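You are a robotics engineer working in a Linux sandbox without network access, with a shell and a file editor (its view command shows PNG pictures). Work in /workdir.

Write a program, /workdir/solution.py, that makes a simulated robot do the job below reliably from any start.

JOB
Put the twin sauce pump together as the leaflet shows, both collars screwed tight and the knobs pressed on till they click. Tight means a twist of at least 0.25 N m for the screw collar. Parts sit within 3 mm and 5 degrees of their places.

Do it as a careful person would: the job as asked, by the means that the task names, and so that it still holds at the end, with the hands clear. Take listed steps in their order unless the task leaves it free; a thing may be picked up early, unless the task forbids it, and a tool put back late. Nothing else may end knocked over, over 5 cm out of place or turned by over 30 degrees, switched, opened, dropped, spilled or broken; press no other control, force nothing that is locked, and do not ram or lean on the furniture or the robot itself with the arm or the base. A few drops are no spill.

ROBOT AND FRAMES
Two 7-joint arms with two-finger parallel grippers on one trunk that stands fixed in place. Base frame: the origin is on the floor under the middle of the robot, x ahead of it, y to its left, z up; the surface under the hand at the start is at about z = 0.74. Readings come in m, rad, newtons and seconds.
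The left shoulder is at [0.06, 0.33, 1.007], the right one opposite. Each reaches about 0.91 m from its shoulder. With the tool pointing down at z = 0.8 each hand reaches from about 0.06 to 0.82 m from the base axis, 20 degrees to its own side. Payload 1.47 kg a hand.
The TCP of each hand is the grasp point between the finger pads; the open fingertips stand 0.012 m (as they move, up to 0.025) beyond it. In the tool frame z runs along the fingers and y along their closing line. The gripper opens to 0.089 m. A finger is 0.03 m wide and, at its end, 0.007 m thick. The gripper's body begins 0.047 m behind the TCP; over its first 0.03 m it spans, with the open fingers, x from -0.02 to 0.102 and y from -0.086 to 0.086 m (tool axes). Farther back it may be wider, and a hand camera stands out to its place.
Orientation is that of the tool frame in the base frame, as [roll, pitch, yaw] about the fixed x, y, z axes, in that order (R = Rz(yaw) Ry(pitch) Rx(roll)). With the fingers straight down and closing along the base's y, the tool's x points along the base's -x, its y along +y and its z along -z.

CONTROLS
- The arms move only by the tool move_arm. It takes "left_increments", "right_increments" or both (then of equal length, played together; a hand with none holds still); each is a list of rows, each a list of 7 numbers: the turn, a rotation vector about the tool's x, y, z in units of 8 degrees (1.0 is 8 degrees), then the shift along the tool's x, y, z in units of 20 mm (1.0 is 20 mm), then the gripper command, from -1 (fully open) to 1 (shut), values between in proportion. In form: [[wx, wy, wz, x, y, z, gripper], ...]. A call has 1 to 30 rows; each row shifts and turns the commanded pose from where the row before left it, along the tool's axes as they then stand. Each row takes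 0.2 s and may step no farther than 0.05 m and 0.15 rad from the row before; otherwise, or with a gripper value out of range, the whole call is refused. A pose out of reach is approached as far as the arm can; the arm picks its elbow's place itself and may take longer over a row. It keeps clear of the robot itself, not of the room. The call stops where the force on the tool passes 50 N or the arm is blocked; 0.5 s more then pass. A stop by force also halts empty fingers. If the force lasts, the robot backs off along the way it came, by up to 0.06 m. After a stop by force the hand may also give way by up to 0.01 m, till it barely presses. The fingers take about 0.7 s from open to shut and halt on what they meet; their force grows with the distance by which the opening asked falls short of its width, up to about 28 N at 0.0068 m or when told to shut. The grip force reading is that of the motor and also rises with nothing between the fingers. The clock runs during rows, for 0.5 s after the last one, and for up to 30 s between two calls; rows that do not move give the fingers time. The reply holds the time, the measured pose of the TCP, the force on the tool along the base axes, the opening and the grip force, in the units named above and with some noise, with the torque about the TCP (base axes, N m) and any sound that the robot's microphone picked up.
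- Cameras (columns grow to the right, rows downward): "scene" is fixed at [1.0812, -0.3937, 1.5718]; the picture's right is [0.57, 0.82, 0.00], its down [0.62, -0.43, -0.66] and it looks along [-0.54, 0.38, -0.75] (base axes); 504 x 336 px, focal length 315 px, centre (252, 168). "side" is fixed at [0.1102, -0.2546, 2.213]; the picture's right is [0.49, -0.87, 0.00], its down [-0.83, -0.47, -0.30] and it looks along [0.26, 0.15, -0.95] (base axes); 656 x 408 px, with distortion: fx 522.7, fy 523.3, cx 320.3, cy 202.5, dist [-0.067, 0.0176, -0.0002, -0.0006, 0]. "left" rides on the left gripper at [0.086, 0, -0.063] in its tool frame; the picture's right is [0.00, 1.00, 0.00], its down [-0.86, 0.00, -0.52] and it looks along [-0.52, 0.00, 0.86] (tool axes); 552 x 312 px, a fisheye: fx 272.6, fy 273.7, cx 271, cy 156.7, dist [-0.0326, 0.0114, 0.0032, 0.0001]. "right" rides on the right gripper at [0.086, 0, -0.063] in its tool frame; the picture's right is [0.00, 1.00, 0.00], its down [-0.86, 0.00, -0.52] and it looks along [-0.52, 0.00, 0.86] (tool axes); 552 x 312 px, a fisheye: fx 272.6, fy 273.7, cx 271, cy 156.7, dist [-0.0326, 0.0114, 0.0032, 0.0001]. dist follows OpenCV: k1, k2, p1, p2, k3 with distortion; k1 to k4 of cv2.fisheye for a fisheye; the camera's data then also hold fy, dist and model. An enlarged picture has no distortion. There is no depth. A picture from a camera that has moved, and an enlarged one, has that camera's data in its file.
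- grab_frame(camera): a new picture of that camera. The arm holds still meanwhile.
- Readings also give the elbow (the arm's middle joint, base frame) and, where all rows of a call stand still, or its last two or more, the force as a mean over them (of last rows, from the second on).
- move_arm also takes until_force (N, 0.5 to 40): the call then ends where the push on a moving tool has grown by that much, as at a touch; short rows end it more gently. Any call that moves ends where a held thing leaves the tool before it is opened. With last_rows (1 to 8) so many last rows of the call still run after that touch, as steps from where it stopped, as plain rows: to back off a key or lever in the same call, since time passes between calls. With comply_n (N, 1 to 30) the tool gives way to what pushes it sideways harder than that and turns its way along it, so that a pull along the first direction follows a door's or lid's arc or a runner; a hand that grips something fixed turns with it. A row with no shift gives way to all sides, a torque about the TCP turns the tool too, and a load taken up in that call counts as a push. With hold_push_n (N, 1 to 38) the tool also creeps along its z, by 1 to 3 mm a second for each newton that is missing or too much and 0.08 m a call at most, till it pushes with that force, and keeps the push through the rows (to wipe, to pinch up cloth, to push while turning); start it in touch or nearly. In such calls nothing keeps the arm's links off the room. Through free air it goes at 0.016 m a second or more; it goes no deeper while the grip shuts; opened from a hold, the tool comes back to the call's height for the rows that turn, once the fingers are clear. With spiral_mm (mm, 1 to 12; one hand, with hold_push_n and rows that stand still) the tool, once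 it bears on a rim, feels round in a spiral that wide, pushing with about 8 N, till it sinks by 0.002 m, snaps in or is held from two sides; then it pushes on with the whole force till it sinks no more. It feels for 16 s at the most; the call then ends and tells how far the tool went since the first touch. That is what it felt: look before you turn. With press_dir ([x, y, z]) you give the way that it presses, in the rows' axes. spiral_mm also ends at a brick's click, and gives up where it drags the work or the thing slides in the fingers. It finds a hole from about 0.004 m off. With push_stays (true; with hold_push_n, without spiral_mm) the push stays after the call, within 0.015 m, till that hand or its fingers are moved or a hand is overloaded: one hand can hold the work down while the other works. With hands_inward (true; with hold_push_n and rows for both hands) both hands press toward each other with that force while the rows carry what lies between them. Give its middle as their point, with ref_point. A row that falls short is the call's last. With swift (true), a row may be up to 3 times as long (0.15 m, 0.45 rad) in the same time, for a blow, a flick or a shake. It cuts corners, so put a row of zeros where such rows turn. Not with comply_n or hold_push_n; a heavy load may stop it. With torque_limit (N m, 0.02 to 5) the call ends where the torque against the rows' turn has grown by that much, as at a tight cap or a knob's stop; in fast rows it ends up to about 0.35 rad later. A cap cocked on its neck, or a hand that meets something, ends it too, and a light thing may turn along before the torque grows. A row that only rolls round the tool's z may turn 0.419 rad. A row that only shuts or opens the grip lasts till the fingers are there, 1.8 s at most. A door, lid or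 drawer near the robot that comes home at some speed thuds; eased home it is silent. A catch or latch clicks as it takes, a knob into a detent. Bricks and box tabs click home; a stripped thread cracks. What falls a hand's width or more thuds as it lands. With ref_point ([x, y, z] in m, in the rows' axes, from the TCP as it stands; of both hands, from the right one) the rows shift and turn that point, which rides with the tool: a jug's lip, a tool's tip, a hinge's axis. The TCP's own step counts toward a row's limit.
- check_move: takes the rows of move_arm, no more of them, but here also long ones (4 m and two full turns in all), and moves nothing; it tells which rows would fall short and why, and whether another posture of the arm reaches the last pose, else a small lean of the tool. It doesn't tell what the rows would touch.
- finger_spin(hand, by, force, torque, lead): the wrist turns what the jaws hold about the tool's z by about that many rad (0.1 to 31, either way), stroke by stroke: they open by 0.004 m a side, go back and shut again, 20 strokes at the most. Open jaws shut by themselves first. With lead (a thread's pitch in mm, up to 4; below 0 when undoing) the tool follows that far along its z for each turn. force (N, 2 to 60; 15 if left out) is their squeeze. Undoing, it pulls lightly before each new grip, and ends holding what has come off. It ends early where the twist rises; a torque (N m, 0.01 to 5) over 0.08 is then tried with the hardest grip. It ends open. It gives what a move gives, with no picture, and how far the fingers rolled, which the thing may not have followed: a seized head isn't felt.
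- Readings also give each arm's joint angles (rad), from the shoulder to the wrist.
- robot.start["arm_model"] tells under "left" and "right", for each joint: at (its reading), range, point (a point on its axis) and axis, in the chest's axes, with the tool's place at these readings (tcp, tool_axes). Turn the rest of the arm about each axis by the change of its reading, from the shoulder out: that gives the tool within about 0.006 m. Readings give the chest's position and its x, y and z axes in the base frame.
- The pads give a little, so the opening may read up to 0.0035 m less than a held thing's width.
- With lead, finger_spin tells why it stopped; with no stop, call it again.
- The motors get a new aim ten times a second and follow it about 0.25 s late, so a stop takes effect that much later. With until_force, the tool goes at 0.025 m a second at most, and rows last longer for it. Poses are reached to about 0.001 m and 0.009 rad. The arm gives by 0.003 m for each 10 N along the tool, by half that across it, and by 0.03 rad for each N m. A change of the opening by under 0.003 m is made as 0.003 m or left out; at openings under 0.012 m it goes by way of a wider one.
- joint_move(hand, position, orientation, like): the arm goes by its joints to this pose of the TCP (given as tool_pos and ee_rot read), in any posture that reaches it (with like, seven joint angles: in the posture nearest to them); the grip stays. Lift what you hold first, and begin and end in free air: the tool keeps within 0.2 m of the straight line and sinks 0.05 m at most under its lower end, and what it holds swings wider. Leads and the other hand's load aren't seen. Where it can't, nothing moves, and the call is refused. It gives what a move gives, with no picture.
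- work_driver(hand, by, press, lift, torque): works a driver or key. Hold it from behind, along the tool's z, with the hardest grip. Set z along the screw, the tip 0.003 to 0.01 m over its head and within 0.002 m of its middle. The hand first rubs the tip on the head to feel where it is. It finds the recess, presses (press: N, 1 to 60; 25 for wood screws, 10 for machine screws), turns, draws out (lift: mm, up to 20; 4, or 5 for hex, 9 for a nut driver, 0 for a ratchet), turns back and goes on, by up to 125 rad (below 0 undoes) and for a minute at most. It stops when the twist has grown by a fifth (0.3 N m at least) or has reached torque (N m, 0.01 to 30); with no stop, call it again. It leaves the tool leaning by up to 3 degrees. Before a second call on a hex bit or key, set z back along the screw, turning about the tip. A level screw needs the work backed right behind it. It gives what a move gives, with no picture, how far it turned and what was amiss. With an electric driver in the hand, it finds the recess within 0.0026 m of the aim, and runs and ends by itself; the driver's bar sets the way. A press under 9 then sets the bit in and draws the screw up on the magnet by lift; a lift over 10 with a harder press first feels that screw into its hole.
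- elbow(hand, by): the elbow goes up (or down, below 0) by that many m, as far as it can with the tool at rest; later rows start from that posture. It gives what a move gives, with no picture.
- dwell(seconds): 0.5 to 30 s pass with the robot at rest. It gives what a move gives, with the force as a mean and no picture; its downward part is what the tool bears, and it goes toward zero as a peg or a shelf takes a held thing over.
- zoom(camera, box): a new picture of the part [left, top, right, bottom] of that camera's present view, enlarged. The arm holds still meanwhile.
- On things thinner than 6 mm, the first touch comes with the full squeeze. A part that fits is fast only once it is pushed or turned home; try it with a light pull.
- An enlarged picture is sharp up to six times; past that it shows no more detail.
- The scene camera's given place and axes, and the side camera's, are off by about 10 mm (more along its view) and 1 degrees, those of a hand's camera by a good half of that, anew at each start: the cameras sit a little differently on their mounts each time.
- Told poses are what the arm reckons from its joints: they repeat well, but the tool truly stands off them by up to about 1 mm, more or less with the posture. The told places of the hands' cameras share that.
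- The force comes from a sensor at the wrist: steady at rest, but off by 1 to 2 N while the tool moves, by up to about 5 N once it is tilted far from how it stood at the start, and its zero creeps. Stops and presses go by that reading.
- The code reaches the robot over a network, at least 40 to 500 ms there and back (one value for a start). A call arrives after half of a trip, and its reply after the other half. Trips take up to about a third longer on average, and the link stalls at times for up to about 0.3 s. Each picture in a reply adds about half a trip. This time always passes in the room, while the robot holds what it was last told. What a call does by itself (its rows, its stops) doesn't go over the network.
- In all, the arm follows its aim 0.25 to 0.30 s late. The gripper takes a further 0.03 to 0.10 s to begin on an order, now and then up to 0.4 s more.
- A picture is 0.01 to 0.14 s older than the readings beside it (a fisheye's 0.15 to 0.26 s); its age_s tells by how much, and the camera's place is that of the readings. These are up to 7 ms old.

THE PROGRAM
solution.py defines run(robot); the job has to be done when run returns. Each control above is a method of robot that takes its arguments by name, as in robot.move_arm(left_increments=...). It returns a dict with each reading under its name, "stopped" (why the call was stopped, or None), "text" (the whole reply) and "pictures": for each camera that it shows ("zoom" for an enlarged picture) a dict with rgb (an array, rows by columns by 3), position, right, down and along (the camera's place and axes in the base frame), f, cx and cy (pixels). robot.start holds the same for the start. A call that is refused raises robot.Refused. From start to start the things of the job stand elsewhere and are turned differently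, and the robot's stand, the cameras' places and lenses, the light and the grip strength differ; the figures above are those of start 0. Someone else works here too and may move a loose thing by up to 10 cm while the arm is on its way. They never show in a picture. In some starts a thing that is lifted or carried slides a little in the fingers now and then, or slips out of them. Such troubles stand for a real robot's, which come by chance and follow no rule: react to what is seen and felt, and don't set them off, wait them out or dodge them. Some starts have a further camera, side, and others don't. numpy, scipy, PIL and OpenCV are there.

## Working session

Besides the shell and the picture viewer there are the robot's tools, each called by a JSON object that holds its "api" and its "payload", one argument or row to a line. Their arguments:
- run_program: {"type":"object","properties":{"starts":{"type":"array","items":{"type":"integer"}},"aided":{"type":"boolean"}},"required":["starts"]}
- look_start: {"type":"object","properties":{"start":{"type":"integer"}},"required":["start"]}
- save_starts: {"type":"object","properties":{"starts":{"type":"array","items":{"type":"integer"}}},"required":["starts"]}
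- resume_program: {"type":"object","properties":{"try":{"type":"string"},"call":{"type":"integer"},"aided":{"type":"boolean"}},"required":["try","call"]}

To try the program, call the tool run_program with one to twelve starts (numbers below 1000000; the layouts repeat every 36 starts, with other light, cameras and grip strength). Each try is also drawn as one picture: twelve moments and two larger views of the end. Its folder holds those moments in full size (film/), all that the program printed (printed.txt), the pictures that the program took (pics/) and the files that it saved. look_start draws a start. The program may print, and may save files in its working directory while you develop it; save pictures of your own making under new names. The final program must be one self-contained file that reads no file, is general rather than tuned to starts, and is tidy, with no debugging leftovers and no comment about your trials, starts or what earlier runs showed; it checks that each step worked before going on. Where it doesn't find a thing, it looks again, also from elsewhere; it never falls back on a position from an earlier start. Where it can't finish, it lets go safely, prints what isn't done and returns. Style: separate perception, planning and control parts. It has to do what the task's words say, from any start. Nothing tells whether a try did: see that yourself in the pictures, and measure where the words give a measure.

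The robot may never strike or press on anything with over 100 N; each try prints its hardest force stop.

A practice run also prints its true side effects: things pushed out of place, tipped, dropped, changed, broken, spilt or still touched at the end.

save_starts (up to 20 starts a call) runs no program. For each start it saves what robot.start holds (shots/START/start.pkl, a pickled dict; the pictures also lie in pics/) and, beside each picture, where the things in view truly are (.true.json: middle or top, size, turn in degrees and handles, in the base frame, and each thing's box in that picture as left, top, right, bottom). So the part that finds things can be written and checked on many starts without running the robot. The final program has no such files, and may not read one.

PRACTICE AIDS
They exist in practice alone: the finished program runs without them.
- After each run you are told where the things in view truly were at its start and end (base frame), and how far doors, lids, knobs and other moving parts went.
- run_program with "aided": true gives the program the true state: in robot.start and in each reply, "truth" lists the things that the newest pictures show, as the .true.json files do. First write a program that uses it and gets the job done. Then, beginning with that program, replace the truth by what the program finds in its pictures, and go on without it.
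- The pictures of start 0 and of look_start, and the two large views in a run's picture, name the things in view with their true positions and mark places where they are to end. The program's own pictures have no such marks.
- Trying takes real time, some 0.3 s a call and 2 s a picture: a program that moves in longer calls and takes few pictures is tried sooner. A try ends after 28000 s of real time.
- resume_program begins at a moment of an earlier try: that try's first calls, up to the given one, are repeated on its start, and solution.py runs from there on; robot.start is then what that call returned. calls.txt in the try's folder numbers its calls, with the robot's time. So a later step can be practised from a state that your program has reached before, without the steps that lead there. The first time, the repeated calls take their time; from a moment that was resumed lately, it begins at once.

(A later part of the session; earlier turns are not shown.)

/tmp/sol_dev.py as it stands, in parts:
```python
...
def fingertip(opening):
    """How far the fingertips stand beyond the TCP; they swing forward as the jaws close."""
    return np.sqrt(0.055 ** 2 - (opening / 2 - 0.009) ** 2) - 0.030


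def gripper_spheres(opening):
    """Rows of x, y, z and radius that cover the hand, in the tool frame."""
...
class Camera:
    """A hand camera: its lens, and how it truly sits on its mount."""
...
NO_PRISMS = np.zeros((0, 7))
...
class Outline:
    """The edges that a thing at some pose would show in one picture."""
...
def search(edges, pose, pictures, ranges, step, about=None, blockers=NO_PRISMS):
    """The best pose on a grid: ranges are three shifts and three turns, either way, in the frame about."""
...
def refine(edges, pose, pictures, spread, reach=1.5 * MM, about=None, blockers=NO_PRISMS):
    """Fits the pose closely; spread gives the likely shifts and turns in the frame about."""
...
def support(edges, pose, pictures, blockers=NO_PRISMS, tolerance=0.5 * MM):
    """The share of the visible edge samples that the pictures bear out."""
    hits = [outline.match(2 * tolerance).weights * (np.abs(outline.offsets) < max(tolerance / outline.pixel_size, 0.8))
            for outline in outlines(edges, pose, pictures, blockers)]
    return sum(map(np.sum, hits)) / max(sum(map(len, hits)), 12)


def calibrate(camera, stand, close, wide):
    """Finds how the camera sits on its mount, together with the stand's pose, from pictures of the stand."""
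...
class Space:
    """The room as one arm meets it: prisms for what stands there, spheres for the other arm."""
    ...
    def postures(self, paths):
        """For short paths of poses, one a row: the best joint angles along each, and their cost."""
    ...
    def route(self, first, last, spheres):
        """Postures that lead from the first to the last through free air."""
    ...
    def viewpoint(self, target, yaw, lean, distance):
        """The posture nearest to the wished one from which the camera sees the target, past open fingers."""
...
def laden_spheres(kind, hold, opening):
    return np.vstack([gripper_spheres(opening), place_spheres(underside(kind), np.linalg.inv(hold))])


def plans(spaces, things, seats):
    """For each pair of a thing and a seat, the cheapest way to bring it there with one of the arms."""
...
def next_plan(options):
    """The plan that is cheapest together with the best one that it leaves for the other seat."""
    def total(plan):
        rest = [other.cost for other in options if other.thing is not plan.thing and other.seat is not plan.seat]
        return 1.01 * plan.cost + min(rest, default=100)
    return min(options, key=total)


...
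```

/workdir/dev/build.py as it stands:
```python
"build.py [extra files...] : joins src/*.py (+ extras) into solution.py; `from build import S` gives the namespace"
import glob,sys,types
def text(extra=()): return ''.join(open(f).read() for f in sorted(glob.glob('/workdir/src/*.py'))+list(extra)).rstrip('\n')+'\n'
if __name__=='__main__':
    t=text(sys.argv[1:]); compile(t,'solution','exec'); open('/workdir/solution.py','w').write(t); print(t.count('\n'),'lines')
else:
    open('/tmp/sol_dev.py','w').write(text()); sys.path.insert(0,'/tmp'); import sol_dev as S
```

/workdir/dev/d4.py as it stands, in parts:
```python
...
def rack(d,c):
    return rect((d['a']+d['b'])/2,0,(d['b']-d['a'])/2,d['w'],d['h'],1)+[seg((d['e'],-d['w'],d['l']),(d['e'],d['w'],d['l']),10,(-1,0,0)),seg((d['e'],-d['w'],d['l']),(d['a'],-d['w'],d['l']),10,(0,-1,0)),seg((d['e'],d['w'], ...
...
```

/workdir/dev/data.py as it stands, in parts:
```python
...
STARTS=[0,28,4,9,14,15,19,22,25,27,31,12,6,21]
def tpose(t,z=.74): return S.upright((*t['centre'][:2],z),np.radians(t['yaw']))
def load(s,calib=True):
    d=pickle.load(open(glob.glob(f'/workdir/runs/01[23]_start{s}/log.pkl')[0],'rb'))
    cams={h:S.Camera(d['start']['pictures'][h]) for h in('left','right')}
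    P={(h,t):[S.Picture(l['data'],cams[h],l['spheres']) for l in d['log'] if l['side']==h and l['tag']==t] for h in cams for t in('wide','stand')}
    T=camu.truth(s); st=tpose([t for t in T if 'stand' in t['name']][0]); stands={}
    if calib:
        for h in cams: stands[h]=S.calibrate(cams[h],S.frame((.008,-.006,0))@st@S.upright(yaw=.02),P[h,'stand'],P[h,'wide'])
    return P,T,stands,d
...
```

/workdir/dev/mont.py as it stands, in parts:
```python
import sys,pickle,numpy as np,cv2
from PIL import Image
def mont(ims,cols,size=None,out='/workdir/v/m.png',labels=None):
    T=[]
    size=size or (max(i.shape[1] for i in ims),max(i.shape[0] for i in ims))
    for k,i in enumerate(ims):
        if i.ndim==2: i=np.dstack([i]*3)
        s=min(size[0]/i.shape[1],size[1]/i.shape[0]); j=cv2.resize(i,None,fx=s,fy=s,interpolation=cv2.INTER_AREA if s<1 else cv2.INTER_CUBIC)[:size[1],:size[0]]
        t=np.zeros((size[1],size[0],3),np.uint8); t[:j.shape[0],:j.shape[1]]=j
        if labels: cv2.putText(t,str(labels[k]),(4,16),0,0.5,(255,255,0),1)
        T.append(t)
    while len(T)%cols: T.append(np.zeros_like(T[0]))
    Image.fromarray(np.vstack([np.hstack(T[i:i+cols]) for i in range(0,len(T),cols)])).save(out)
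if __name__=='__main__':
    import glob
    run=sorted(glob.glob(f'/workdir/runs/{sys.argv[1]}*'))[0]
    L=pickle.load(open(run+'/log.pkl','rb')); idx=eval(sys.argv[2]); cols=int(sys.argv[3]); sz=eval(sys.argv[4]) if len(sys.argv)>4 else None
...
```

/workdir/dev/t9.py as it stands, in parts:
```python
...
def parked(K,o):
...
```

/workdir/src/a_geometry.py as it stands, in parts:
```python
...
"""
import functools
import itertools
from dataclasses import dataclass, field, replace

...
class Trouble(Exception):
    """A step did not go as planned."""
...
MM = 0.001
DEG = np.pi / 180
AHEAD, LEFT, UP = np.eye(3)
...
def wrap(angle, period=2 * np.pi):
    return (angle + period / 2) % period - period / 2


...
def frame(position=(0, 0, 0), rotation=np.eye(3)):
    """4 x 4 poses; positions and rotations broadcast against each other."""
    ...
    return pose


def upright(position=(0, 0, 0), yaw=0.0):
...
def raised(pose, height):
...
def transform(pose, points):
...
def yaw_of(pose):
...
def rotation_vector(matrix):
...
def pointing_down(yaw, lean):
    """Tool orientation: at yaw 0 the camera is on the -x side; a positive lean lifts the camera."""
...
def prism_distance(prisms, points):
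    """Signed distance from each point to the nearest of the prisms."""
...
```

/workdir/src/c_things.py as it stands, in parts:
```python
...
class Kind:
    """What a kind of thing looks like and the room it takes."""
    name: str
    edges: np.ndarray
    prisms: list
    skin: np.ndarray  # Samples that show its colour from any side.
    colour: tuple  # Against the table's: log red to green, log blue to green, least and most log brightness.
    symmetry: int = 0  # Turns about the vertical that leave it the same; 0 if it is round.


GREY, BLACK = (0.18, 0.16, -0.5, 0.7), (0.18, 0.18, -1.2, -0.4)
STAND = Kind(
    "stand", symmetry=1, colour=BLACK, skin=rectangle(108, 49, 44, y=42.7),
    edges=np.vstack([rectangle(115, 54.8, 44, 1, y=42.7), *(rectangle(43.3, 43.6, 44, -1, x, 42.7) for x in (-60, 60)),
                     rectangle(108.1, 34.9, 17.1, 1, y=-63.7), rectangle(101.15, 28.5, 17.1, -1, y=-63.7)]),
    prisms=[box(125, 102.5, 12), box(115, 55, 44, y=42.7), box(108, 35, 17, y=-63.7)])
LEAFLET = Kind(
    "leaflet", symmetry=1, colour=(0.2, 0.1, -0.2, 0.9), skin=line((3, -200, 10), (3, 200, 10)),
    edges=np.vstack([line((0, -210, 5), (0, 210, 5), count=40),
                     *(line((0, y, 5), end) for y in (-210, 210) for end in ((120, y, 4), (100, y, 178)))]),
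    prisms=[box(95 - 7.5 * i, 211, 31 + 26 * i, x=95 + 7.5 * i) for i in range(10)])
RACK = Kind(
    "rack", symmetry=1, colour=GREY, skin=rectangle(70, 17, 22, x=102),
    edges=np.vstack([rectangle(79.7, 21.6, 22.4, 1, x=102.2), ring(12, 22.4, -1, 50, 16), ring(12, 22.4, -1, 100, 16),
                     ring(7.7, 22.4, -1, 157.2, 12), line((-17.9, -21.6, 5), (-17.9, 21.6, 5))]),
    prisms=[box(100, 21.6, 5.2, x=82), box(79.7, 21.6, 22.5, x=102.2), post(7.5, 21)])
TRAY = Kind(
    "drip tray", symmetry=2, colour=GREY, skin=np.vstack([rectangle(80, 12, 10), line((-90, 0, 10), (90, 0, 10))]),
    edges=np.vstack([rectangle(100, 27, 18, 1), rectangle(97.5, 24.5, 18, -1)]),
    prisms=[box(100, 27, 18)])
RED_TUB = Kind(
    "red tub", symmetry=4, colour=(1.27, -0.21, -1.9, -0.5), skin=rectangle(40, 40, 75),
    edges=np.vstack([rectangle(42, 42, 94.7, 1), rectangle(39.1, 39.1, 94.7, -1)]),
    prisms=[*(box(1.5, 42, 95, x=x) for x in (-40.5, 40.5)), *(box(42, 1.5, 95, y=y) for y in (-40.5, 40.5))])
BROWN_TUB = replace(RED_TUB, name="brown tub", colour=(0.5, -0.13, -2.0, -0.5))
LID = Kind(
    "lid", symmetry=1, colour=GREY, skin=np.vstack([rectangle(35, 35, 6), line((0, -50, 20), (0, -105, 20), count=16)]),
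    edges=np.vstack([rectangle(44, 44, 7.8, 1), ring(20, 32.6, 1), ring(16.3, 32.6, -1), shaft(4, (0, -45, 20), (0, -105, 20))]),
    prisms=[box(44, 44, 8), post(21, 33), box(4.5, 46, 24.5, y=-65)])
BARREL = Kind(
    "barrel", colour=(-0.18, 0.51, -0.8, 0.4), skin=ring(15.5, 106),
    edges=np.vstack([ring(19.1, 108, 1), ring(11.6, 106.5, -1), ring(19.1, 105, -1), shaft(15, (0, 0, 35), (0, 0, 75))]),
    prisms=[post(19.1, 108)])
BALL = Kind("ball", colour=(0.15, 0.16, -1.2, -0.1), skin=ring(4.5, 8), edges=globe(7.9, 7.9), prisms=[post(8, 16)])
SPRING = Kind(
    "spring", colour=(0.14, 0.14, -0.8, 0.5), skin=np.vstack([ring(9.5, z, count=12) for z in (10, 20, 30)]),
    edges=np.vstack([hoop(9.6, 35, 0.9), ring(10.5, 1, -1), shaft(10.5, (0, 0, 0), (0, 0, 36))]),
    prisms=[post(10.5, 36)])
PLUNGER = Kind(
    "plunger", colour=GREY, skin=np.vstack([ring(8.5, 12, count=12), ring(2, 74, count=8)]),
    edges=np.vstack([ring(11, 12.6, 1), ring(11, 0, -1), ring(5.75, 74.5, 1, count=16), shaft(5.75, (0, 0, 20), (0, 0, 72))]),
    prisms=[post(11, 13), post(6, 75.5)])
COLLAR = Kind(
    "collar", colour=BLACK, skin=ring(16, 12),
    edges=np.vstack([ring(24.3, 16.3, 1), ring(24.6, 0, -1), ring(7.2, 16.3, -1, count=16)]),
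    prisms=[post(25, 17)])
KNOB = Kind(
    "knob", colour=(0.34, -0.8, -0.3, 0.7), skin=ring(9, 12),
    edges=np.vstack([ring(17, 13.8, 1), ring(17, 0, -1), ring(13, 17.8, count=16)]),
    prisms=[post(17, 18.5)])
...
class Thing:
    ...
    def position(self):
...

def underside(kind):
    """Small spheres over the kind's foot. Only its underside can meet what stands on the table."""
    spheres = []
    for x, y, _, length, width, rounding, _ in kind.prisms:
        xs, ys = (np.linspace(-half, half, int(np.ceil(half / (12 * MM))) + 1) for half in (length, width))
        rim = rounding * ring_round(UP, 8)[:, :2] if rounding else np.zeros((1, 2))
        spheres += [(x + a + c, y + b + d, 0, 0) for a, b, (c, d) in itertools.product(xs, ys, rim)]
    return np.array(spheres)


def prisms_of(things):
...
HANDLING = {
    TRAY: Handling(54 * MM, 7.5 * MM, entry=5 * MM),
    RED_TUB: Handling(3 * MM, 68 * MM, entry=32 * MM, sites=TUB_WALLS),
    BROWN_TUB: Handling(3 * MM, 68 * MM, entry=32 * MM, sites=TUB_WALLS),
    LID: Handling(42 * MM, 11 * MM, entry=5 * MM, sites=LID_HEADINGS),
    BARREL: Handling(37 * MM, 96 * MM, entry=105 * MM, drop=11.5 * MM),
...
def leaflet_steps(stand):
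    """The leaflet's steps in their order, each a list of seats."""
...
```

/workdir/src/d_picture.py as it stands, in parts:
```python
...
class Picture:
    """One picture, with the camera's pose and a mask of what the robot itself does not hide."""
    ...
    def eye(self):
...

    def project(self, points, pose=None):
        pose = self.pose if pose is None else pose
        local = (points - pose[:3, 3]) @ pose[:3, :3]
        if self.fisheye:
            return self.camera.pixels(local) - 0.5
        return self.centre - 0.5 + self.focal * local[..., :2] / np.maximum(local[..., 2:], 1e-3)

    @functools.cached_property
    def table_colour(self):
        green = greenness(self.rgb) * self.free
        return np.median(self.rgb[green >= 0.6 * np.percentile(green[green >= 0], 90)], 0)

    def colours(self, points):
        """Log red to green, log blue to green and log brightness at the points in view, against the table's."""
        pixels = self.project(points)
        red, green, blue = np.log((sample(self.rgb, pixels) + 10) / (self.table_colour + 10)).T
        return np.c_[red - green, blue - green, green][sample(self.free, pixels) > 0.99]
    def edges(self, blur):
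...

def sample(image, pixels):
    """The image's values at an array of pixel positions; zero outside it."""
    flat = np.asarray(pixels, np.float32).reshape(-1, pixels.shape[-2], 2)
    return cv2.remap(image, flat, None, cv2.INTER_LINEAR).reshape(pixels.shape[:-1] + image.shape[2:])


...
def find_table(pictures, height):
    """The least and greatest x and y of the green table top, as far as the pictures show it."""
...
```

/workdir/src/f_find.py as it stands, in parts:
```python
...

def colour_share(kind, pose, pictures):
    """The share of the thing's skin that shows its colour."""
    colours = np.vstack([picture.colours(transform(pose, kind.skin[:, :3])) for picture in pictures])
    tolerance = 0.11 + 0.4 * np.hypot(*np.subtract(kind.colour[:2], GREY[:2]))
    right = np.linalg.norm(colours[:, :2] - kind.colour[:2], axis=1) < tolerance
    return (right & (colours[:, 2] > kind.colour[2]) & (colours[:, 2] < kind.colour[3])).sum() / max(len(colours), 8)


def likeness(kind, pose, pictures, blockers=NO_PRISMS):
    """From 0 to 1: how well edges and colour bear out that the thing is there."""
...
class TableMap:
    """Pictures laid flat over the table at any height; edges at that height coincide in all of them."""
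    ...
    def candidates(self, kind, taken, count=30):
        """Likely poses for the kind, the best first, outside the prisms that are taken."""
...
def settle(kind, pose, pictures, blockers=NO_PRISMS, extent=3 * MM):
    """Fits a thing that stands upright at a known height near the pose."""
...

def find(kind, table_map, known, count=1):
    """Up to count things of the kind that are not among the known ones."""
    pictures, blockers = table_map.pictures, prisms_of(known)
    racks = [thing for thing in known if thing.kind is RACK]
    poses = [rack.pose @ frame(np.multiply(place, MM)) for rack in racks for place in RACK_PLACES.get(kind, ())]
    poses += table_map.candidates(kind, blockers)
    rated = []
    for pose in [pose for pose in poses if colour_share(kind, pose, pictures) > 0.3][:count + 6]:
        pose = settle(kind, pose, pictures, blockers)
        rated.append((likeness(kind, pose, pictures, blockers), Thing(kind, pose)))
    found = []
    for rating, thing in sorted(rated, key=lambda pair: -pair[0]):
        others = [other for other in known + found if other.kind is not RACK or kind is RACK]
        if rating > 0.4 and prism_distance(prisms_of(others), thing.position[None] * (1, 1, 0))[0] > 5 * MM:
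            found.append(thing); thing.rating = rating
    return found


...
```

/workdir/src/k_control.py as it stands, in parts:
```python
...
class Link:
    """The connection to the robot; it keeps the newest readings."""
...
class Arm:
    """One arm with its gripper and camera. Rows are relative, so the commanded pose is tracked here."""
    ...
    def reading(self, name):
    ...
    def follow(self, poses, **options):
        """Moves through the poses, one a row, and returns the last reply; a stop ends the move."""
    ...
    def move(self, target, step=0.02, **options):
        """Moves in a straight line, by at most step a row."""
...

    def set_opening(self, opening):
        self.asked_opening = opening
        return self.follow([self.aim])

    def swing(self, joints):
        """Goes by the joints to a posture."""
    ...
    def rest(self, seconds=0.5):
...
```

```bash
cd /workdir/src; python3 - <<'E'
p='/workdir/src/f_find.py'; t=open(p).read()
i=t.index('def find(kind')
t=t[:i]+'''def find(kind, table_map, known, count):
    """Up to count things of the kind that are not among the known ones."""
    pictures, blockers = table_map.pictures, prisms_of(known)
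    racks = [thing for thing in known if thing.kind is RACK]
    poses = [rack.pose @ frame(np.multiply(place, MM)) for rack in racks for place in RACK_PLACES.get(kind, ())]
    poses += table_map.candidates(kind, blockers)
    rated = []
    for pose in [pose for pose in poses if colour_share(kind, pose, pictures) > 0.3][:count + 6]:
        pose = settle(kind, pose, pictures, blockers)
        rated.append((likeness(kind, pose, pictures, blockers), Thing(kind, pose)))
    found = []
    for rating, thing in sorted(rated, key=lambda pair: -pair[0] - 0.25 * (pair[1].position[2] > table_map.height + 3 * MM)):
        others = [other for other in known + found if other.kind is not RACK or kind is RACK]
        if rating > LIKE_FROM_AFAR and prism_distance(prisms_of(others), thing.position[None] * (1, 1, 0))[0] > 5 * MM:
            found.append(thing)
    return found[:count]


def find_stand(picture, table):
    """The stand's rough pose, from one picture of a camera that is not calibrated yet; or None."""
    best, best_rating = None, 0.5
    for pose in TableMap([picture], table, TABLE_HEIGHT).candidates(STAND, NO_PRISMS, 8):
        pose = search(STAND.edges, pose, [picture], (18 * MM, 18 * MM, 27 * MM, 0, 0, 3 * DEG), 4.5 * MM)
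        pose = refine(STAND.edges, pose, [picture], [5 * MM] * 3 + [1 * DEG] * 3, 4 * MM)
        rating = likeness(STAND, pose, [picture])
        if rating > best_rating:
            best, best_rating = upright((*pose[:2, 3], TABLE_HEIGHT), yaw_of(pose)), rating
    return best


'''
t=t.replace('''def colour_share(kind''','''LIKE_FROM_AFAR = 0.5
RACK_PLACES = {BALL: [(0, 0, 21)], SPRING: [(50, 0, 5)], PLUNGER: [(100, 0, 5)], BARREL: [(157.2, 0, 5)]}


def colour_share(kind''',1)
open(p,'w').write(t)

p='/workdir/src/d_picture.py'; t=open(p).read()
t=t.replace('''

def sample(image''','''
    def hiding(self, points):
        """The same picture, less what the hull of the points covers."""
        picture, hull = copy.copy(self), cv2.convexHull(np.round(self.project(points)).astype(np.int32))
        picture.free = cv2.polylines(cv2.fillConvexPoly(self.free.copy(), hull, 0), [hull], True, 0, 9)
        picture.edge_fields = {}
        return picture


def sample(image''',1)
open(p,'w').write(t)

p='/workdir/src/a_geometry.py'; t=open(p).read()
t=t.replace("import functools","import copy\nimport functools").replace("dataclass, field, replace","dataclass, replace")
open(p,'w').write(t)

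p='/workdir/src/c_things.py'; t=open(p).read()
t=t.replace('''    symmetry: int = 0  # Turns about the vertical that leave it the same; 0 if it is round.
''','''    symmetry: int = 0  # Turns about the vertical that leave it the same; 0 if it is round.

    @property
    def hull(self):
        return np.vstack([self.edges[:, :3], underside(self)[:, :3]])
''')
t=t.replace("GREY, BLACK =","TABLE_HEIGHT = 0.74\nGREY, BLACK =")
t=t.replace('''def underside(kind):''','''@functools.cache
def underside(kind):''')
open(p,'w').write(t)
E
cat > g_scene.py <<'E'
# ======================================================================================
# Perception: close looks, and what is known of the scene
# ======================================================================================

INVENTORY = {STAND: 1, LEAFLET: 1, RED_TUB: 1, BROWN_TUB: 1, RACK: 2, TRAY: 1,
             LID: 2, BARREL: 2, COLLAR: 2, KNOB: 2, BALL: 2, PLUNGER: 2, SPRING: 2}
LIKE_FROM_CLOSE = 0.45


def locate_held(kind, expected, hand, picture):
    """The pose of the part in the fingers; it may have slid or pivoted between the pads."""
    pads = hand @ frame((0, 0, fingertip(HANDLING[kind].width) - 6 * MM))
    slid = search(kind.edges, expected, [picture], (8 * MM, 0, 12 * MM, 0, 12 * DEG, 0), 1 * MM, about=pads)
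    spread = (1.5 * MM, 0.5 * MM, 1.5 * MM, 0.4 * DEG, 2 * DEG, 0.4 * DEG)
    fits = [refine(kind.edges, pose, [picture], spread, about=pads) for pose in (expected, slid)]
    ratings = [support(kind.edges, pose, [picture]) for pose in fits]
    return fits[int(ratings[1] > ratings[0] + 0.08)]


def locate_seated(kind, seat, picture, blockers):
    """The pose of a part that was let go at its seat; it may have stuck higher up."""
    spin = 2 * DEG * (kind.symmetry > 0)
    stuck = search(kind.edges, raised(seat, 4 * MM), [picture], (3 * MM, 3 * MM, 8 * MM, 0, 0, spin), 0.8 * MM, blockers=blockers)
    spread = (1 * MM, 1 * MM, 1 * MM, 1 * DEG, 1 * DEG, spin)
    fits = [refine(kind.edges, pose, [picture], spread, blockers=blockers) for pose in (seat, stuck)]
    ratings = [support(kind.edges, pose, [picture], blockers) for pose in fits]
    return fits[int(ratings[1] > ratings[0] + 0.08)]


class Scene:
    """The table and the things on it."""

    def __init__(self, pictures):
        self.table = find_table(pictures, TABLE_HEIGHT)
        self.height = TABLE_HEIGHT
        self.things = []

    def all(self, kind):
        return [thing for thing in self.things if thing.kind is kind]

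    def loose(self, kind):
        return [thing for thing in self.all(kind) if not thing.assembled]

    def missing(self):
        return {kind: count - len(self.all(kind)) for kind, count in INVENTORY.items() if len(self.all(kind)) < count}

    def prisms(self, without=None):
        """The table, the wall along its left edge and the things; until they are known, all the room they may take."""
        middle, half = self.table.mean(0), np.diff(self.table, axis=0)[0] / 2
        room = [(*middle, 0, *half, 0, self.height), (0, self.table[1, 1] + 1, 0, 2, 1, 0, 3)]
        if not self.all(LEAFLET):
            room += [(*middle, 0, *half, 0.02, self.height + 0.13), (self.table[1, 0], middle[1], 0, 0.22, 0.28, 0, self.height + 0.26)]
        return np.vstack([room, prisms_of(thing for thing in self.things if thing is not without)])

    def blockers(self, thing):
        """What may hide the thing from a camera; not what it stands in, and not what stands in it."""
        return prisms_of(other for other in self.things if np.linalg.norm((other.position - thing.position)[:2]) > 10 * MM
                         and other.kind is not RACK and (other.kind is not STAND or not thing.assembled))

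    def update(self, pictures):
        """Looks in the pictures for whatever is missing."""
        table_map = TableMap(pictures, self.table, self.height)
        for kind, count in self.missing().items():
            self.things += find(kind, table_map, self.things, count)

    def confirm(self, thing, picture):
        """Fits the thing anew in a close picture, and tells whether it is there."""
        blockers = self.blockers(thing)
        pose = settle(thing.kind, thing.pose, [picture], blockers, 3 * MM if thing.assembled else 6 * MM)
        there = likeness(thing.kind, pose, [picture], blockers) > LIKE_FROM_CLOSE
        if there:
            thing.pose = pose
        return there


E
cat > l_cell.py <<'E'
class Cell:
    """Both arms in their room: free moves and pictures."""

    def __init__(self, robot):
        self.link = Link(robot)
        self.arms = {side: Arm(self.link, side) for side in ("left", "right")}
        self.scene = Scene([Picture(robot.start["pictures"][side], arm.camera, self.spheres()) for side, arm in self.arms.items()])
        self.parked = {}
        self.active = None

    def spheres(self):
        return np.vstack([arm.spheres() for arm in self.arms.values()])

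    def space(self, arm, without=None):
        other = self.arms["right" if arm.side == "left" else "left"]
        return Space(arm.kinematics, self.scene.prisms(without), self.parked.get(other.side, other.spheres()))

    def travel(self, arm, joints, spheres=None):
        """Takes the arm through free air to a posture, once the other arm is out of its way."""
        if self.active not in (arm, None):
            self.park(self.active)
        self.active = arm
        spheres = gripper_spheres(arm.opening) if spheres is None else spheres
        for posture in self.space(arm).route(arm.joints, joints, spheres):
            expect_free(arm.swing(posture))

    def park(self, arm):
        outward = arm.kinematics.outward
        poses = frame((0.30, 0.27 if outward > 0 else -0.36, 1.18), pointing_down(outward * np.array([90, 120, 150]) * DEG, 0))
        joints, cost = self.space(arm).postures(poses[:, None])
        self.travel(arm, joints[cost.argmin(), 0])
        self.parked[arm.side], self.active = arm.spheres(), None

    def photograph(self, arm, target, radius):
        arm.rest()
        return arm.photograph(target, radius, self.spheres())

    def close_up(self, arm, kind, pose, margin=15 * MM):
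        points = transform(pose, kind.hull)
        middle = (points.min(0) + points.max(0)) / 2
        return self.photograph(arm, middle, np.linalg.norm(points - middle, axis=1).max() + margin)

    def views(self, arm, target, radius, stances):
        """Pictures of the target from each yaw, lean and distance that the arm can come near to."""
        pictures = []
        for yaw, lean, distance in stances:
            joints = self.space(arm).viewpoint(target, arm.kinematics.outward * yaw * DEG, lean * DEG, distance)
            if joints is not None:
                self.travel(arm, joints)
                pictures.append(self.photograph(arm, target, radius))
        return pictures


def expect_free(reply):
    if reply["stopped"]:
        raise Trouble(f"a free move was stopped: {reply['stopped']}")


E
cat > m_skills.py <<'E'
# ======================================================================================
# Control: taking and fitting parts
# ======================================================================================

TOUCH = 5.0
SEATED_WITHIN = 2 * MM
THREAD_PITCH = 3 * MM
TIGHT, TIGHT_ENOUGH = 0.42, 0.3


def pick(cell, plan):
    """Takes the part and lifts it clear."""
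    arm, thing, approach = cell.arms[plan.side], plan.thing, plan.pick
    hand_on_thing = np.linalg.inv(thing.pose) @ approach.hand
    cell.travel(arm, approach.hover)
    if not cell.scene.confirm(thing, cell.close_up(arm, thing.kind, thing.pose)):
        raise Trouble(f"the {thing.kind.name} is not where it was")
    hand = thing.pose @ hand_on_thing
    arm.asked_opening = approach.opening
    arm.follow([raised(hand, approach.lift)] * 3)
    expect_free(arm.lower(hand, 12 * MM, TOUCH))
    arm.set_opening(0)
    expect_held(arm, thing.kind)
    cell.scene.things.remove(thing)
    expect_free(arm.move(raised(hand, approach.lift), 0.012))
    expect_held(arm, thing.kind)


def expect_held(arm, kind):
    width = HANDLING[kind].width
    if abs(arm.opening - width) > min(3.5 * MM, 0.6 * width):
        raise Trouble(f"the fingers do not hold the {kind.name}")


def place(cell, plan):
    """Carries the part to its seat, fits it there and leaves the hand hovering over it."""
    arm, thing, seat, approach = cell.arms[plan.side], plan.thing, plan.seat, plan.place
    kind, handling = thing.kind, HANDLING[thing.kind]
    cell.travel(arm, approach.hover, laden_spheres(kind, plan.hold, handling.width))
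    expect_held(arm, kind)
    part_on_seat = np.linalg.inv(seat.pose) @ approach.hand @ np.linalg.inv(plan.hold)
    expected = arm.pose @ np.linalg.inv(plan.hold)
    held = locate_held(kind, expected, arm.pose, cell.close_up(arm, kind, expected))
    base = seat.base.thing
    if not cell.scene.confirm(base, cell.close_up(arm, base.kind, base.pose).hiding(transform(held, kind.hull))):
        raise Trouble(f"the {base.kind.name} is not where it was")
    hand = seat.pose @ part_on_seat @ np.linalg.inv(held) @ arm.pose
    arm.move(raised(hand, approach.lift))
    push, overshoot = (22.0, 8 * MM) if kind is KNOB else (TOUCH, 6 * MM) if kind is COLLAR else (TOUCH, 0 if handling.drop else 3 * MM)
    reply = arm.lower(hand, handling.entry - handling.drop + 4 * MM, push, overshoot)
    if kind is COLLAR:
        screw(arm, seat.pose, approach, hand)
    elif arm.pose[2, 3] - hand[2, 3] > SEATED_WITHIN:
        raise Trouble(f"the {kind.name} does not go home")
    arm.set_opening(approach.opening)
    expect_free(arm.move(raised(arm.aim, approach.lift), 0.012))
    thing.pose, thing.assembled, seat.thing = seat.pose, True, thing
    cell.scene.things.append(thing)
    pose = locate_seated(kind, seat.pose, cell.close_up(arm, kind, seat.pose), cell.scene.blockers(thing))
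    if kind not in (BALL, SPRING):
        thing.pose = upright((*pose[:2, 3], seat.pose[2, 3]), yaw_of(pose))


def screw(arm, seat, approach, lowest):
    """Turns the collar, which rests on its thread, clockwise in strokes until it is tight."""
    start = raised(arm.aim, -1 * MM)
    axis = frame(seat[:3, 3])
    turned = 0.0
    while turned < 3.2 * 2 * np.pi:
        angles = np.linspace(0, approach.stroke, int(approach.stroke / 0.07) + 2)[1:]
        helix = axis @ upright(np.outer(-angles / (2 * np.pi) * THREAD_PITCH, UP), -angles) @ np.linalg.inv(axis) @ start
        reply = arm.follow(helix, torque_limit=TIGHT)
        if reply["stopped"]:
            arm.rest()
            return
        turned += approach.stroke
        arm.set_opening(approach.opening)
        start = raised(start, max(-approach.stroke / (2 * np.pi) * THREAD_PITCH, lowest[2, 3] + 1.3 * MM - start[2, 3]))
        expect_free(arm.follow(axis @ upright(yaw=np.linspace(-approach.stroke, 0, int(approach.stroke / 0.14) + 2)) @ np.linalg.inv(axis) @ start))
        arm.set_opening(0)
    raise Trouble("the collar does not get tight")


E
cat > n_job.py <<'E'
# ======================================================================================
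# The job
# ======================================================================================

# Yaw, lean and distance of the hand camera.
OVERVIEWS = ((200, 10, 0.5), (100, 0, 0.5), (20, 0, 0.5))
STAND_VIEWS = ((200, 10, 0.42), (270, 0, 0.30), (170, 25, 0.26), (90, -10, 0.26), (20, 0, 0.32))
WIDE_VIEWS = ((-35, 0, 0.48), (40, 0, 0.48), (120, 0, 0.48), (190, 15, 0.48))


def survey(cell):
    """Calibrates both hand cameras on the stand and finds everything on the table."""
    scene, pictures, stands = cell.scene, [], []
    middle = np.array([*scene.table.mean(0), TABLE_HEIGHT + 0.02])
    cell.park(cell.arms["right"])
    for arm in cell.arms.values():
        wide, stand = [], None
        for stance in OVERVIEWS:
            wide += cell.views(arm, middle - 0.04 * AHEAD, 0.32, [stance])
            stand = find_stand(wide[-1], scene.table) if wide else None
            if stand is not None:
                break
        else:
            raise Trouble("the stand is nowhere to be seen")
        close = cell.views(arm, stand[:3, 3] + 0.02 * UP, 0.15, STAND_VIEWS)
        wide += cell.views(arm, middle + (-0.05, 0.28 * arm.kinematics.outward, 0), 0.34, WIDE_VIEWS)
        stands.append(calibrate(arm.camera, stand, close, wide))
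        pictures += wide
    cell.park(arm)
    scene.table, scene.height = find_table(pictures, TABLE_HEIGHT), np.mean(stands, 0)[2, 3]
    scene.things.append(Thing(STAND, upright((*np.mean(stands, 0)[:2, 3], scene.height), yaw_of(stands[0])), assembled=True))
    scene.update(pictures)


def fill(cell, seats):
    """Does one step of the leaflet."""
    while empty := [seat for seat in seats if seat.thing is None]:
        kind = empty[0].kind
        things = cell.scene.loose(kind)
        if not things:
            raise Trouble(f"no {kind.name} was found")
        options = plans({side: cell.space(arm) for side, arm in cell.arms.items()}, things, [seat for seat in empty if seat.kind is kind])
        if not options:
            raise Trouble(f"there is no way to bring the {kind.name} to its place")
        plan = next_plan(options)
        pick(cell, plan)
        place(cell, plan)


def run(robot):
    cell = Cell(robot)
    try:
        survey(cell)
        for seats in leaflet_steps(cell.scene.all(STAND)[0]):
            fill(cell, seats)
        cell.park(cell.active)
    except Trouble as trouble:
        print("Not done:", trouble)
E
python3 - <<'E'
p='/workdir/src/k_control.py'; t=open(p).read()
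t=t.replace('''    def set_opening(self''','''    def lower(self, target, pause, force, overshoot=0.0):
        """Goes down to the target until a touch. At pause above it, the hand's lag to the side is made up for."""
        reply = self.move(raised(target, pause), until_force=TOUCH)
        if reply["stopped"]:
            return reply
        lag = (self.aim - self.pose)[:3, 3] * (1, 1, 0)
        first, last = frame(lag) @ raised(target, pause - 2 * MM), frame(lag) @ raised(target, -overshoot)
        return self.follow(np.linspace(first, last, int((pause + overshoot) / (3 * MM)) + 2), until_force=force)

    def set_opening(self''')
open(p,'w').write(t)
E
cat > ../dev/log.py <<'E'


# ---- dev logging wrapper
import pickle as _pk, sys as _sys, time as _tm, traceback as _tb, os as _os, re as _re
_LOG=[]; _N=[0]; _CELL=[None]; _F=open('dev.txt','w',buffering=1)
def _say(*a): print(f'[{_N[0]}]',*a,file=_F)
def _mm(v): return np.round(np.asarray(v)*1000,1).tolist()
def _d(a,b):
    "pose b against a, base axes"
    return f"d{_mm((b-a)[:3,3])} r{np.round(np.degrees(rotation_vector(b[:3,:3]@a[:3,:3].T)),1).tolist()}"
_call=Link.call
def _c(self,control,**k):
    r=_call(self,control,**k); _N[0]+=1
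    side=k.get('hand') or k.get('camera') or ('left' if 'left_increments' in k else 'right' if 'right_increments' in k else None)
    _LOG.append(dict(n=_N[0],call=control,args=k,reply={a:b for a,b in r.items() if a!='pictures'}))
    heard=_re.findall(r'heard.*',r['text'])
    if r.get('stopped') or heard: _say('  ',control,side,'STOP' ,r.get('stopped'),heard,side and (_mm(r[side+'_tool_pos']),np.round(r[side+'_ft_force'],1).tolist(),np.round(r[side+'_ft_torque'],2).tolist(),_mm(r[side+'_opening'])))
    return r
Link.call=_c
_pinit=Picture.__init__
def _pi(self,data,camera,spheres):
    _pinit(self,data,camera,spheres); self.n=_N[0]
    f=_sys._getframe(1); names=[]
    while f and len(names)<6: names.append(f.f_code.co_name); f=f.f_back
    _LOG.append(dict(n=_N[0],pic={**{k:v for k,v in data.items() if k!='rgb'},'png':cv2.imencode('.png',data['rgb'])[1]},mount=camera.mount.copy(),cam=id(camera),spheres=spheres,stack=names))
Picture.__init__=_pi
def _wrap(name,after,owner=None):
    f=getattr(owner,name) if owner else globals()[name]
    def g(*a,**k):
        before=after(None,*a,**k) if getattr(after,'pre',0) else None
        r=f(*a,**k); after((r,before) if getattr(after,'pre',0) else r,*a,**k); return r
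    if owner: setattr(owner,name,g)
    else: globals()[name]=g
def _held(r,kind,expected,hand,picture):
    _LOG.append(dict(n=picture.n,fit='held',kind=kind.name,prior=expected,pose=r,hand=hand))
    i=np.linalg.inv(hand); _say('held',kind.name,_d(i@expected,i@r),'sup %.2f'%support(kind.edges,r,[picture]))
_wrap('locate_held',_held)
def _seated(r,kind,seat,picture,blockers):
    _LOG.append(dict(n=picture.n,fit='seated',kind=kind.name,prior=seat,pose=r,blockers=blockers))
    _say('seated',kind.name,_d(seat,r),'sup %.2f col %.2f'%(support(kind.edges,r,[picture],blockers),colour_share(kind,r,[picture])))
_wrap('locate_seated',_seated)
def _conf(r,scene,thing,picture):
    if r is None: return thing.pose.copy()
    ok,old=r; b=scene.blockers(thing)
    _LOG.append(dict(n=picture.n,fit='confirm',kind=thing.kind.name,prior=old,pose=thing.pose.copy(),blockers=b,ok=ok,assembled=thing.assembled,free=np.packbits(picture.free>0)))
    _say('confirm',thing.kind.name,ok,_d(old,thing.pose),'sup %.2f col %.2f'%(support(thing.kind.edges,thing.pose,[picture],b,.8*MM),colour_share(thing.kind,thing.pose,[picture])))
_conf.pre=1; _wrap('confirm',_conf,Scene)
def _upd(r,scene,pictures,*a,**k):
    _LOG.append(dict(n=_N[0],things=[(t.kind.name,t.pose.copy(),t.assembled) for t in scene.things],table=scene.table,pics=[p.n for p in pictures],height=scene.height))
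    _say('update',' '.join(f"{t.kind.name}{np.round(t.position[:2]*1000).astype(int).tolist()}" for t in scene.things if not t.assembled),'missing',[k.name for k in scene.missing()],'height',_mm(scene.height))
_wrap('update',_upd,Scene)
def _cal(r,camera,stand,close,wide):
    _LOG.append(dict(n=_N[0],calibrated=id(camera),mount=camera.mount.copy())); _say('calibrate',_d(stand,r),'mount',_d(np.eye(4),camera.mount),'sup %.2f'%support(STAND.edges,r,close))
_wrap('calibrate',_cal)
def _np(p,options): _say('PLAN',p.thing.kind.name,p.side,'lean %.0f cost %.1f/%.1f open %.0f/%.0f lift %.2f/%.2f'%(np.degrees(np.arcsin(p.hold[2,0])),p.pick.cost,p.place.cost,p.pick.opening*1000,p.place.opening*1000,p.pick.lift,p.place.lift),'clock',_CELL[0].link.readings['clock'])
_wrap('next_plan',_np)
def _low(r,arm,target,*a,**k): _say('lower',_d(target,arm.pose),'F',np.round(arm.reading('ft_force'),1).tolist())
_wrap('lower',_low,Arm)
_wrap('__init__',lambda r,cell,robot:_CELL.__setitem__(0,cell),Cell)
_run=run
def run(robot):
    t=_tm.time()
    try: _run(robot)
    except Exception: print(_tb.format_exc()[-900:])
    finally:
        _say('END wall',round(_tm.time()-t),'cpu',round(_tm.process_time()),'clock',_CELL[0].link.readings['clock'])
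        _pk.dump(dict(log=_LOG,start=dict(robot.start),cams={id(a.camera):s for s,a in _CELL[0].arms.items()}),open('log.pkl','wb'))
E
cd ../dev; python3 build.py log.py; cat > t10.py <<'E'
from data import *
import time
for s in STARTS:
    P,T,_,d=load(s,False); st=tpose([t for t in T if 'stand' in t['name']][0]); tab=pickle.load(open('scenes.pkl','rb'))[s][0]; out=[]; t0=time.time()
    for h in('left','right'):
        for p in P[h,'wide'][-1:]+P[h,'stand'][:1]:
            r=S.find_stand(p,tab); out.append(None if r is None else (np.round((r-st)[:2,3]*1000).astype(int).tolist(),round(np.degrees(S.wrap(S.yaw_of(r)-S.yaw_of(st))))))
    print(s,round(time.time()-t0),out)
E
python3 t10.py
```

```text
1481 lines
0 12 [([-9, 2], -1), ([-6, 3], -1), ([-5, -1], 0), ([-6, -2], 0)]
28 14 [([6, 9], 1), ([5, 8], 1), ([2, -4], 0), ([1, -4], 0)]
4 14 [([-5, -5], -1), ([-2, -5], -1), ([-2, -1], -1), ([-2, -1], 0)]
9 14 [([-11, 1], 0), ([-9, -1], 0), ([-1, 0], 0), ([0, -2], 0)]
14 11 [([2, -5], -1), ([4, -3], -1), ([-10, -8], 0), ([-8, -8], 0)]
15 11 [([-3, -2], -1), ([0, 0], -1), ([-3, -1], -1), ([-3, -1], 0)]
19 12 [([-12, 6], 0), ([-9, 3], 0), ([-3, -3], 1), ([-1, -3], 1)]
22 13 [([0, 3], 0), ([2, 4], 0), ([2, -2], 0), ([1, -1], 0)]
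25 14 [([0, -8], -1), ([85, -13], 180), ([-3, -1], 0), ([0, -2], 0)]
27 11 [([0, -7], 0), ([1, -6], 0), ([7, 4], 0), ([7, 1], 0)]
31 12 [([-1, -3], 0), ([-2, -3], 0), ([-5, -4], -1), ([-5, -4], -1)]
12 15 [([-1, 2], 0), ([0, 4], 0), ([1, -5], 0), ([0, -6], 0)]
6 11 [([3, 2], 1), ([0, 4], 1), ([3, -1], 0), ([5, -3], 0)]
21 10 [([6, -5], 0), ([7, -4], 0), ([3, 3], 0), ([4, 2], 1)]
```

```bash
cd /workdir/src; python3 - <<'E'
p='/workdir/src/f_find.py'; t=open(p).read()
t=t.replace('''    for pose in TableMap([picture], table, TABLE_HEIGHT).candidates(STAND, NO_PRISMS, 8):
        pose = search''','''    poses = TableMap([picture], table, TABLE_HEIGHT).candidates(STAND, NO_PRISMS, 3)
    for pose in poses + [pose @ upright((0, 2 * 42.7 * MM, 0), np.pi) for pose in poses]:
        pose = search''')
open(p,'w').write(t)
E
cd ../dev; python3 t10.py | awk '{print}' | grep -E "^25|None|180|^0 "; python3 build.py log.py
```

```text
0 14 [([-9, 2], -1), ([-6, 3], -1), ([-5, -1], 0), ([-6, -2], 0)]
25 12 [([0, -8], -1), ([0, -6], 0), ([-3, -1], 0), ([0, -2], 0)]
1482 lines
```

{"api": "run_program", "payload": {
  "starts": [0],
  "aided": true
}}

```text
start 0: the program ran to its end; ended at 248 s after 100 calls; force stops 0; side effects: pm tub0 is still touched; picture: runs/014_start0/film.png
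truly, at the start (base frame, m): pump stand middle [0.576, -0.006, 0.762], turned -88.0 degrees; drip tray middle [0.377, 0.013, 0.749], turned -82.0 degrees; red tub middle [0.592, -0.203, 0.787], turned -93.0 degrees; spout lid middle [0.652, 0.417, 0.756], turned -174.0 degrees; pump barrel middle [0.507, 0.419, 0.794], turned 127.0 degrees; valve ball middle [0.385, 0.211, 0.768], turned -90.0 degrees; spring middle [0.379, 0.467, 0.758], turned -167.0 degrees; plunger middle [0.335, 0.274, 0.777], turned 161.0 degrees; brown tub middle [0.558, 0.19, 0.787], turned -74.0 degrees; spout lid middle [0.638, -0.31, 0.756], turned 89.0 degrees; pump barrel middle [0.753, -0.405, 0.794], turned -5.0 degrees; valve ball middle [0.385, -0.166, 0.768], turned -90.0 degrees; spring middle [0.344, -0.126, 0.758], turned -46.0 degrees; plunger middle [0.503, -0.386, 0.777], turned 109.0 degrees; screw collar middle [0.539, 0.287, 0.748], turned -9.0 degrees; push knob middle [0.471, 0.308, 0.749], turned 17.0 degrees
truly, at the end (base frame, m): pump stand middle [0.576, -0.006, 0.762], turned -88.0 degrees; drip tray middle [0.513, -0.008, 0.761], turned 92.0 degrees; red tub middle [0.619, 0.056, 0.831], turned 2.0 degrees; spout lid middle [0.652, 0.417, 0.756], turned -174.0 degrees; pump barrel middle [0.507, 0.419, 0.794], turned 127.0 degrees; valve ball middle [0.385, 0.211, 0.768], turned -90.0 degrees; spring middle [0.379, 0.467, 0.758], turned -167.0 degrees; plunger middle [0.335, 0.274, 0.777], turned 161.0 degrees; brown tub middle [0.558, 0.19, 0.787], turned -74.0 degrees; spout lid middle [0.638, -0.31, 0.756], turned 89.0 degrees; pump barrel middle [0.753, -0.405, 0.794], turned -5.0 degrees; valve ball middle [0.385, -0.166, 0.768], turned -90.0 degrees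; spring middle [0.344, -0.126, 0.758], turned -46.0 degrees; plunger middle [0.503, -0.386, 0.777], turned 109.0 degrees; screw collar middle [0.539, 0.287, 0.748], turned -9.0 degrees; push knob middle [0.471, 0.308, 0.749], turned 17.0 degrees
Not done: the red tub does not go home
```

```bash
cd /workdir; cat runs/014_start0/dev.txt; cat > dev/rl.py <<'E'
"run log access"
from build import S
import pickle,glob,numpy as np,cv2
from mont import mont
KINDS={k.name:k for k in vars(S).values() if isinstance(k,S.Kind)}
class Run:
    def __init__(s,name):
        s.dir=sorted(glob.glob(f'/workdir/runs/{name}'+('' if 'start' in name else '*')))[0]; d=pickle.load(open(s.dir+'/log.pkl','rb')); s.log=d['log']; s.start=d['start']; s.side=d['cams']
        s.cams={i:S.Camera(d['start']['pictures'][h]) for i,h in d['cams'].items()} if 'arm_model' in d['start'] else None
        for l in s.log:
            if 'calibrated' in l: s.cams[l['calibrated']].mount=l['mount']
        s.pics={l['n']:l for l in s.log if 'pic' in l}; s.calls={l['n']:l for l in s.log if 'call' in l}; s.fits=[l for l in s.log if 'fit' in l]
    def pic(s,n):
        l=s.pics[n]; return S.Picture(dict(l['pic'],rgb=cv2.imdecode(l['pic']['png'],1)),s.cams[l['cam']],l['spheres'])
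    def fitpic(s,f):
        p=s.pic(f['n'])
        if 'free' in f: p.free=np.unpackbits(f['free'])[:p.free.size].reshape(p.free.shape).astype(np.float32)
        return p
def draw(pic,items,k=1,blockers=S.NO_PRISMS,mask=True):
    im=np.clip(pic.rgb,0,255)
    if mask: im=im.copy(); im[cv2.morphologyEx(pic.free,cv2.MORPH_GRADIENT,np.ones((2,2)))>0]=(0,255,255)
    im=cv2.resize(im.astype(np.uint8),None,fx=k,fy=k,interpolation=cv2.INTER_CUBIC)
    for edges,pose in items:
        for u in S.Outline(edges,pose,pic,blockers).pixels: cv2.circle(im,tuple(int(x) for x in ((u+.5)*k-.5)*16),20,(255,0,255),-1,cv2.LINE_AA,4)
    return im
def show(R,ns,cols=3,size=(500,500)):
    F=[f for f in R.fits if f['n'] in ns]
    mont([draw(R.fitpic(f),[(KINDS[f['kind']].edges,f['pose'])],1,f.get('blockers',S.NO_PRISMS)) for f in F],cols,size,labels=[f"{f['n']} {f['fit']} {f['kind']}" for f in F])
if __name__=='__main__':
    import sys; R=Run(sys.argv[1]); show(R,eval(sys.argv[2]),*(eval(a) for a in sys.argv[3:]))
E
cd dev; python3 rl.py 014 "range(200)" 4 "(400,400)"
```

```text
[31] calibrate d[6.6, -4.0, -0.1] r[0.0, 0.0, 0.5] mount d[2.9, -2.4, 0.6] r[0.2, 0.4, -0.5] sup 0.96
[62] calibrate d[6.0, 3.4, -1.2] r[0.0, 0.0, 0.4] mount d[-6.8, -7.5, 3.1] r[-0.1, 0.4, -0.2] sup 0.96
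[63] update leaflet[723, 103] red tub[590, -202] brown tub[558, 190] rack[383, 211] rack[383, -165] drip tray[379, 12] lid[654, 385] lid[604, -309] barrel[753, -405] barrel[506, 420] collar[494, -297] collar[538, 287] knob[609, -424] knob[470, 309] ball[384, 210] ball[384, -165] plunger[334, 274] plunger[502, -386] spring[378, 467] spring[346, -125] missing [] height 739.3
[63] PLAN drip tray right lean 0 cost 0.0/0.7 open 72/63 lift 0.05/0.05 clock 139.0
[66] confirm drip tray True d[-1.9, 1.7, 0.0] r[0.0, 0.0, -0.2] sup 0.98 col 0.91
[69] lower d[0.4, 0.1, 0.1] r[-0.2, 0.1, 0.3] F [-0.1, -0.2, 0.0]
[75] held drip tray d[-0.1, -0.4, 1.2] r[0.1, -0.1, 0.1] sup 0.97
[77] confirm stand True d[-0.5, 0.6, 0.0] r[0.0, 0.0, 0.0] sup 0.98 col 1.00
[80] lower d[0.5, 0.2, -0.3] r[-0.0, -0.1, -0.2] F [-0.9, -0.7, 2.7]
[84] seated drip tray d[0.4, 0.2, -0.4] r[0.1, 0.1, -0.3] sup 1.00 col 0.72
[84] PLAN red tub right lean 0 cost 0.0/0.0 open 21/21 lift 0.13/0.09 clock 210.4
[87] confirm red tub True d[1.2, -0.1, 0.0] r[0.0, 0.0, 0.1] sup 1.00 col 0.88
[90] lower d[0.3, 0.3, -0.2] r[-0.0, -0.1, 0.2] F [0.5, -0.2, -0.6]
[95] held red tub d[0.6, -0.3, -0.7] r[0.0, 0.1, 0.3] sup 0.97
[97] confirm stand True d[0.5, -0.1, 0.0] r[0.0, 0.0, 0.0] sup 0.90 col 0.98
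[100]    move_arm right STOP stopped in row 5 (right hand): the force on the tool changed by as much as was asked; the commanded pose now lies on the row's line, as far along as the tool got [] ([618.9, 15.5, 875.1], [0.4, -0.1, 0.1], [0.0, 0.04, 0.01], 2.9)
[100] lower d[1.2, 0.6, 31.5] r[0.1, -0.7, -0.0] F [0.4, -0.1, 0.1]
[100] END wall 354 cpu 46 clock 248.2
```

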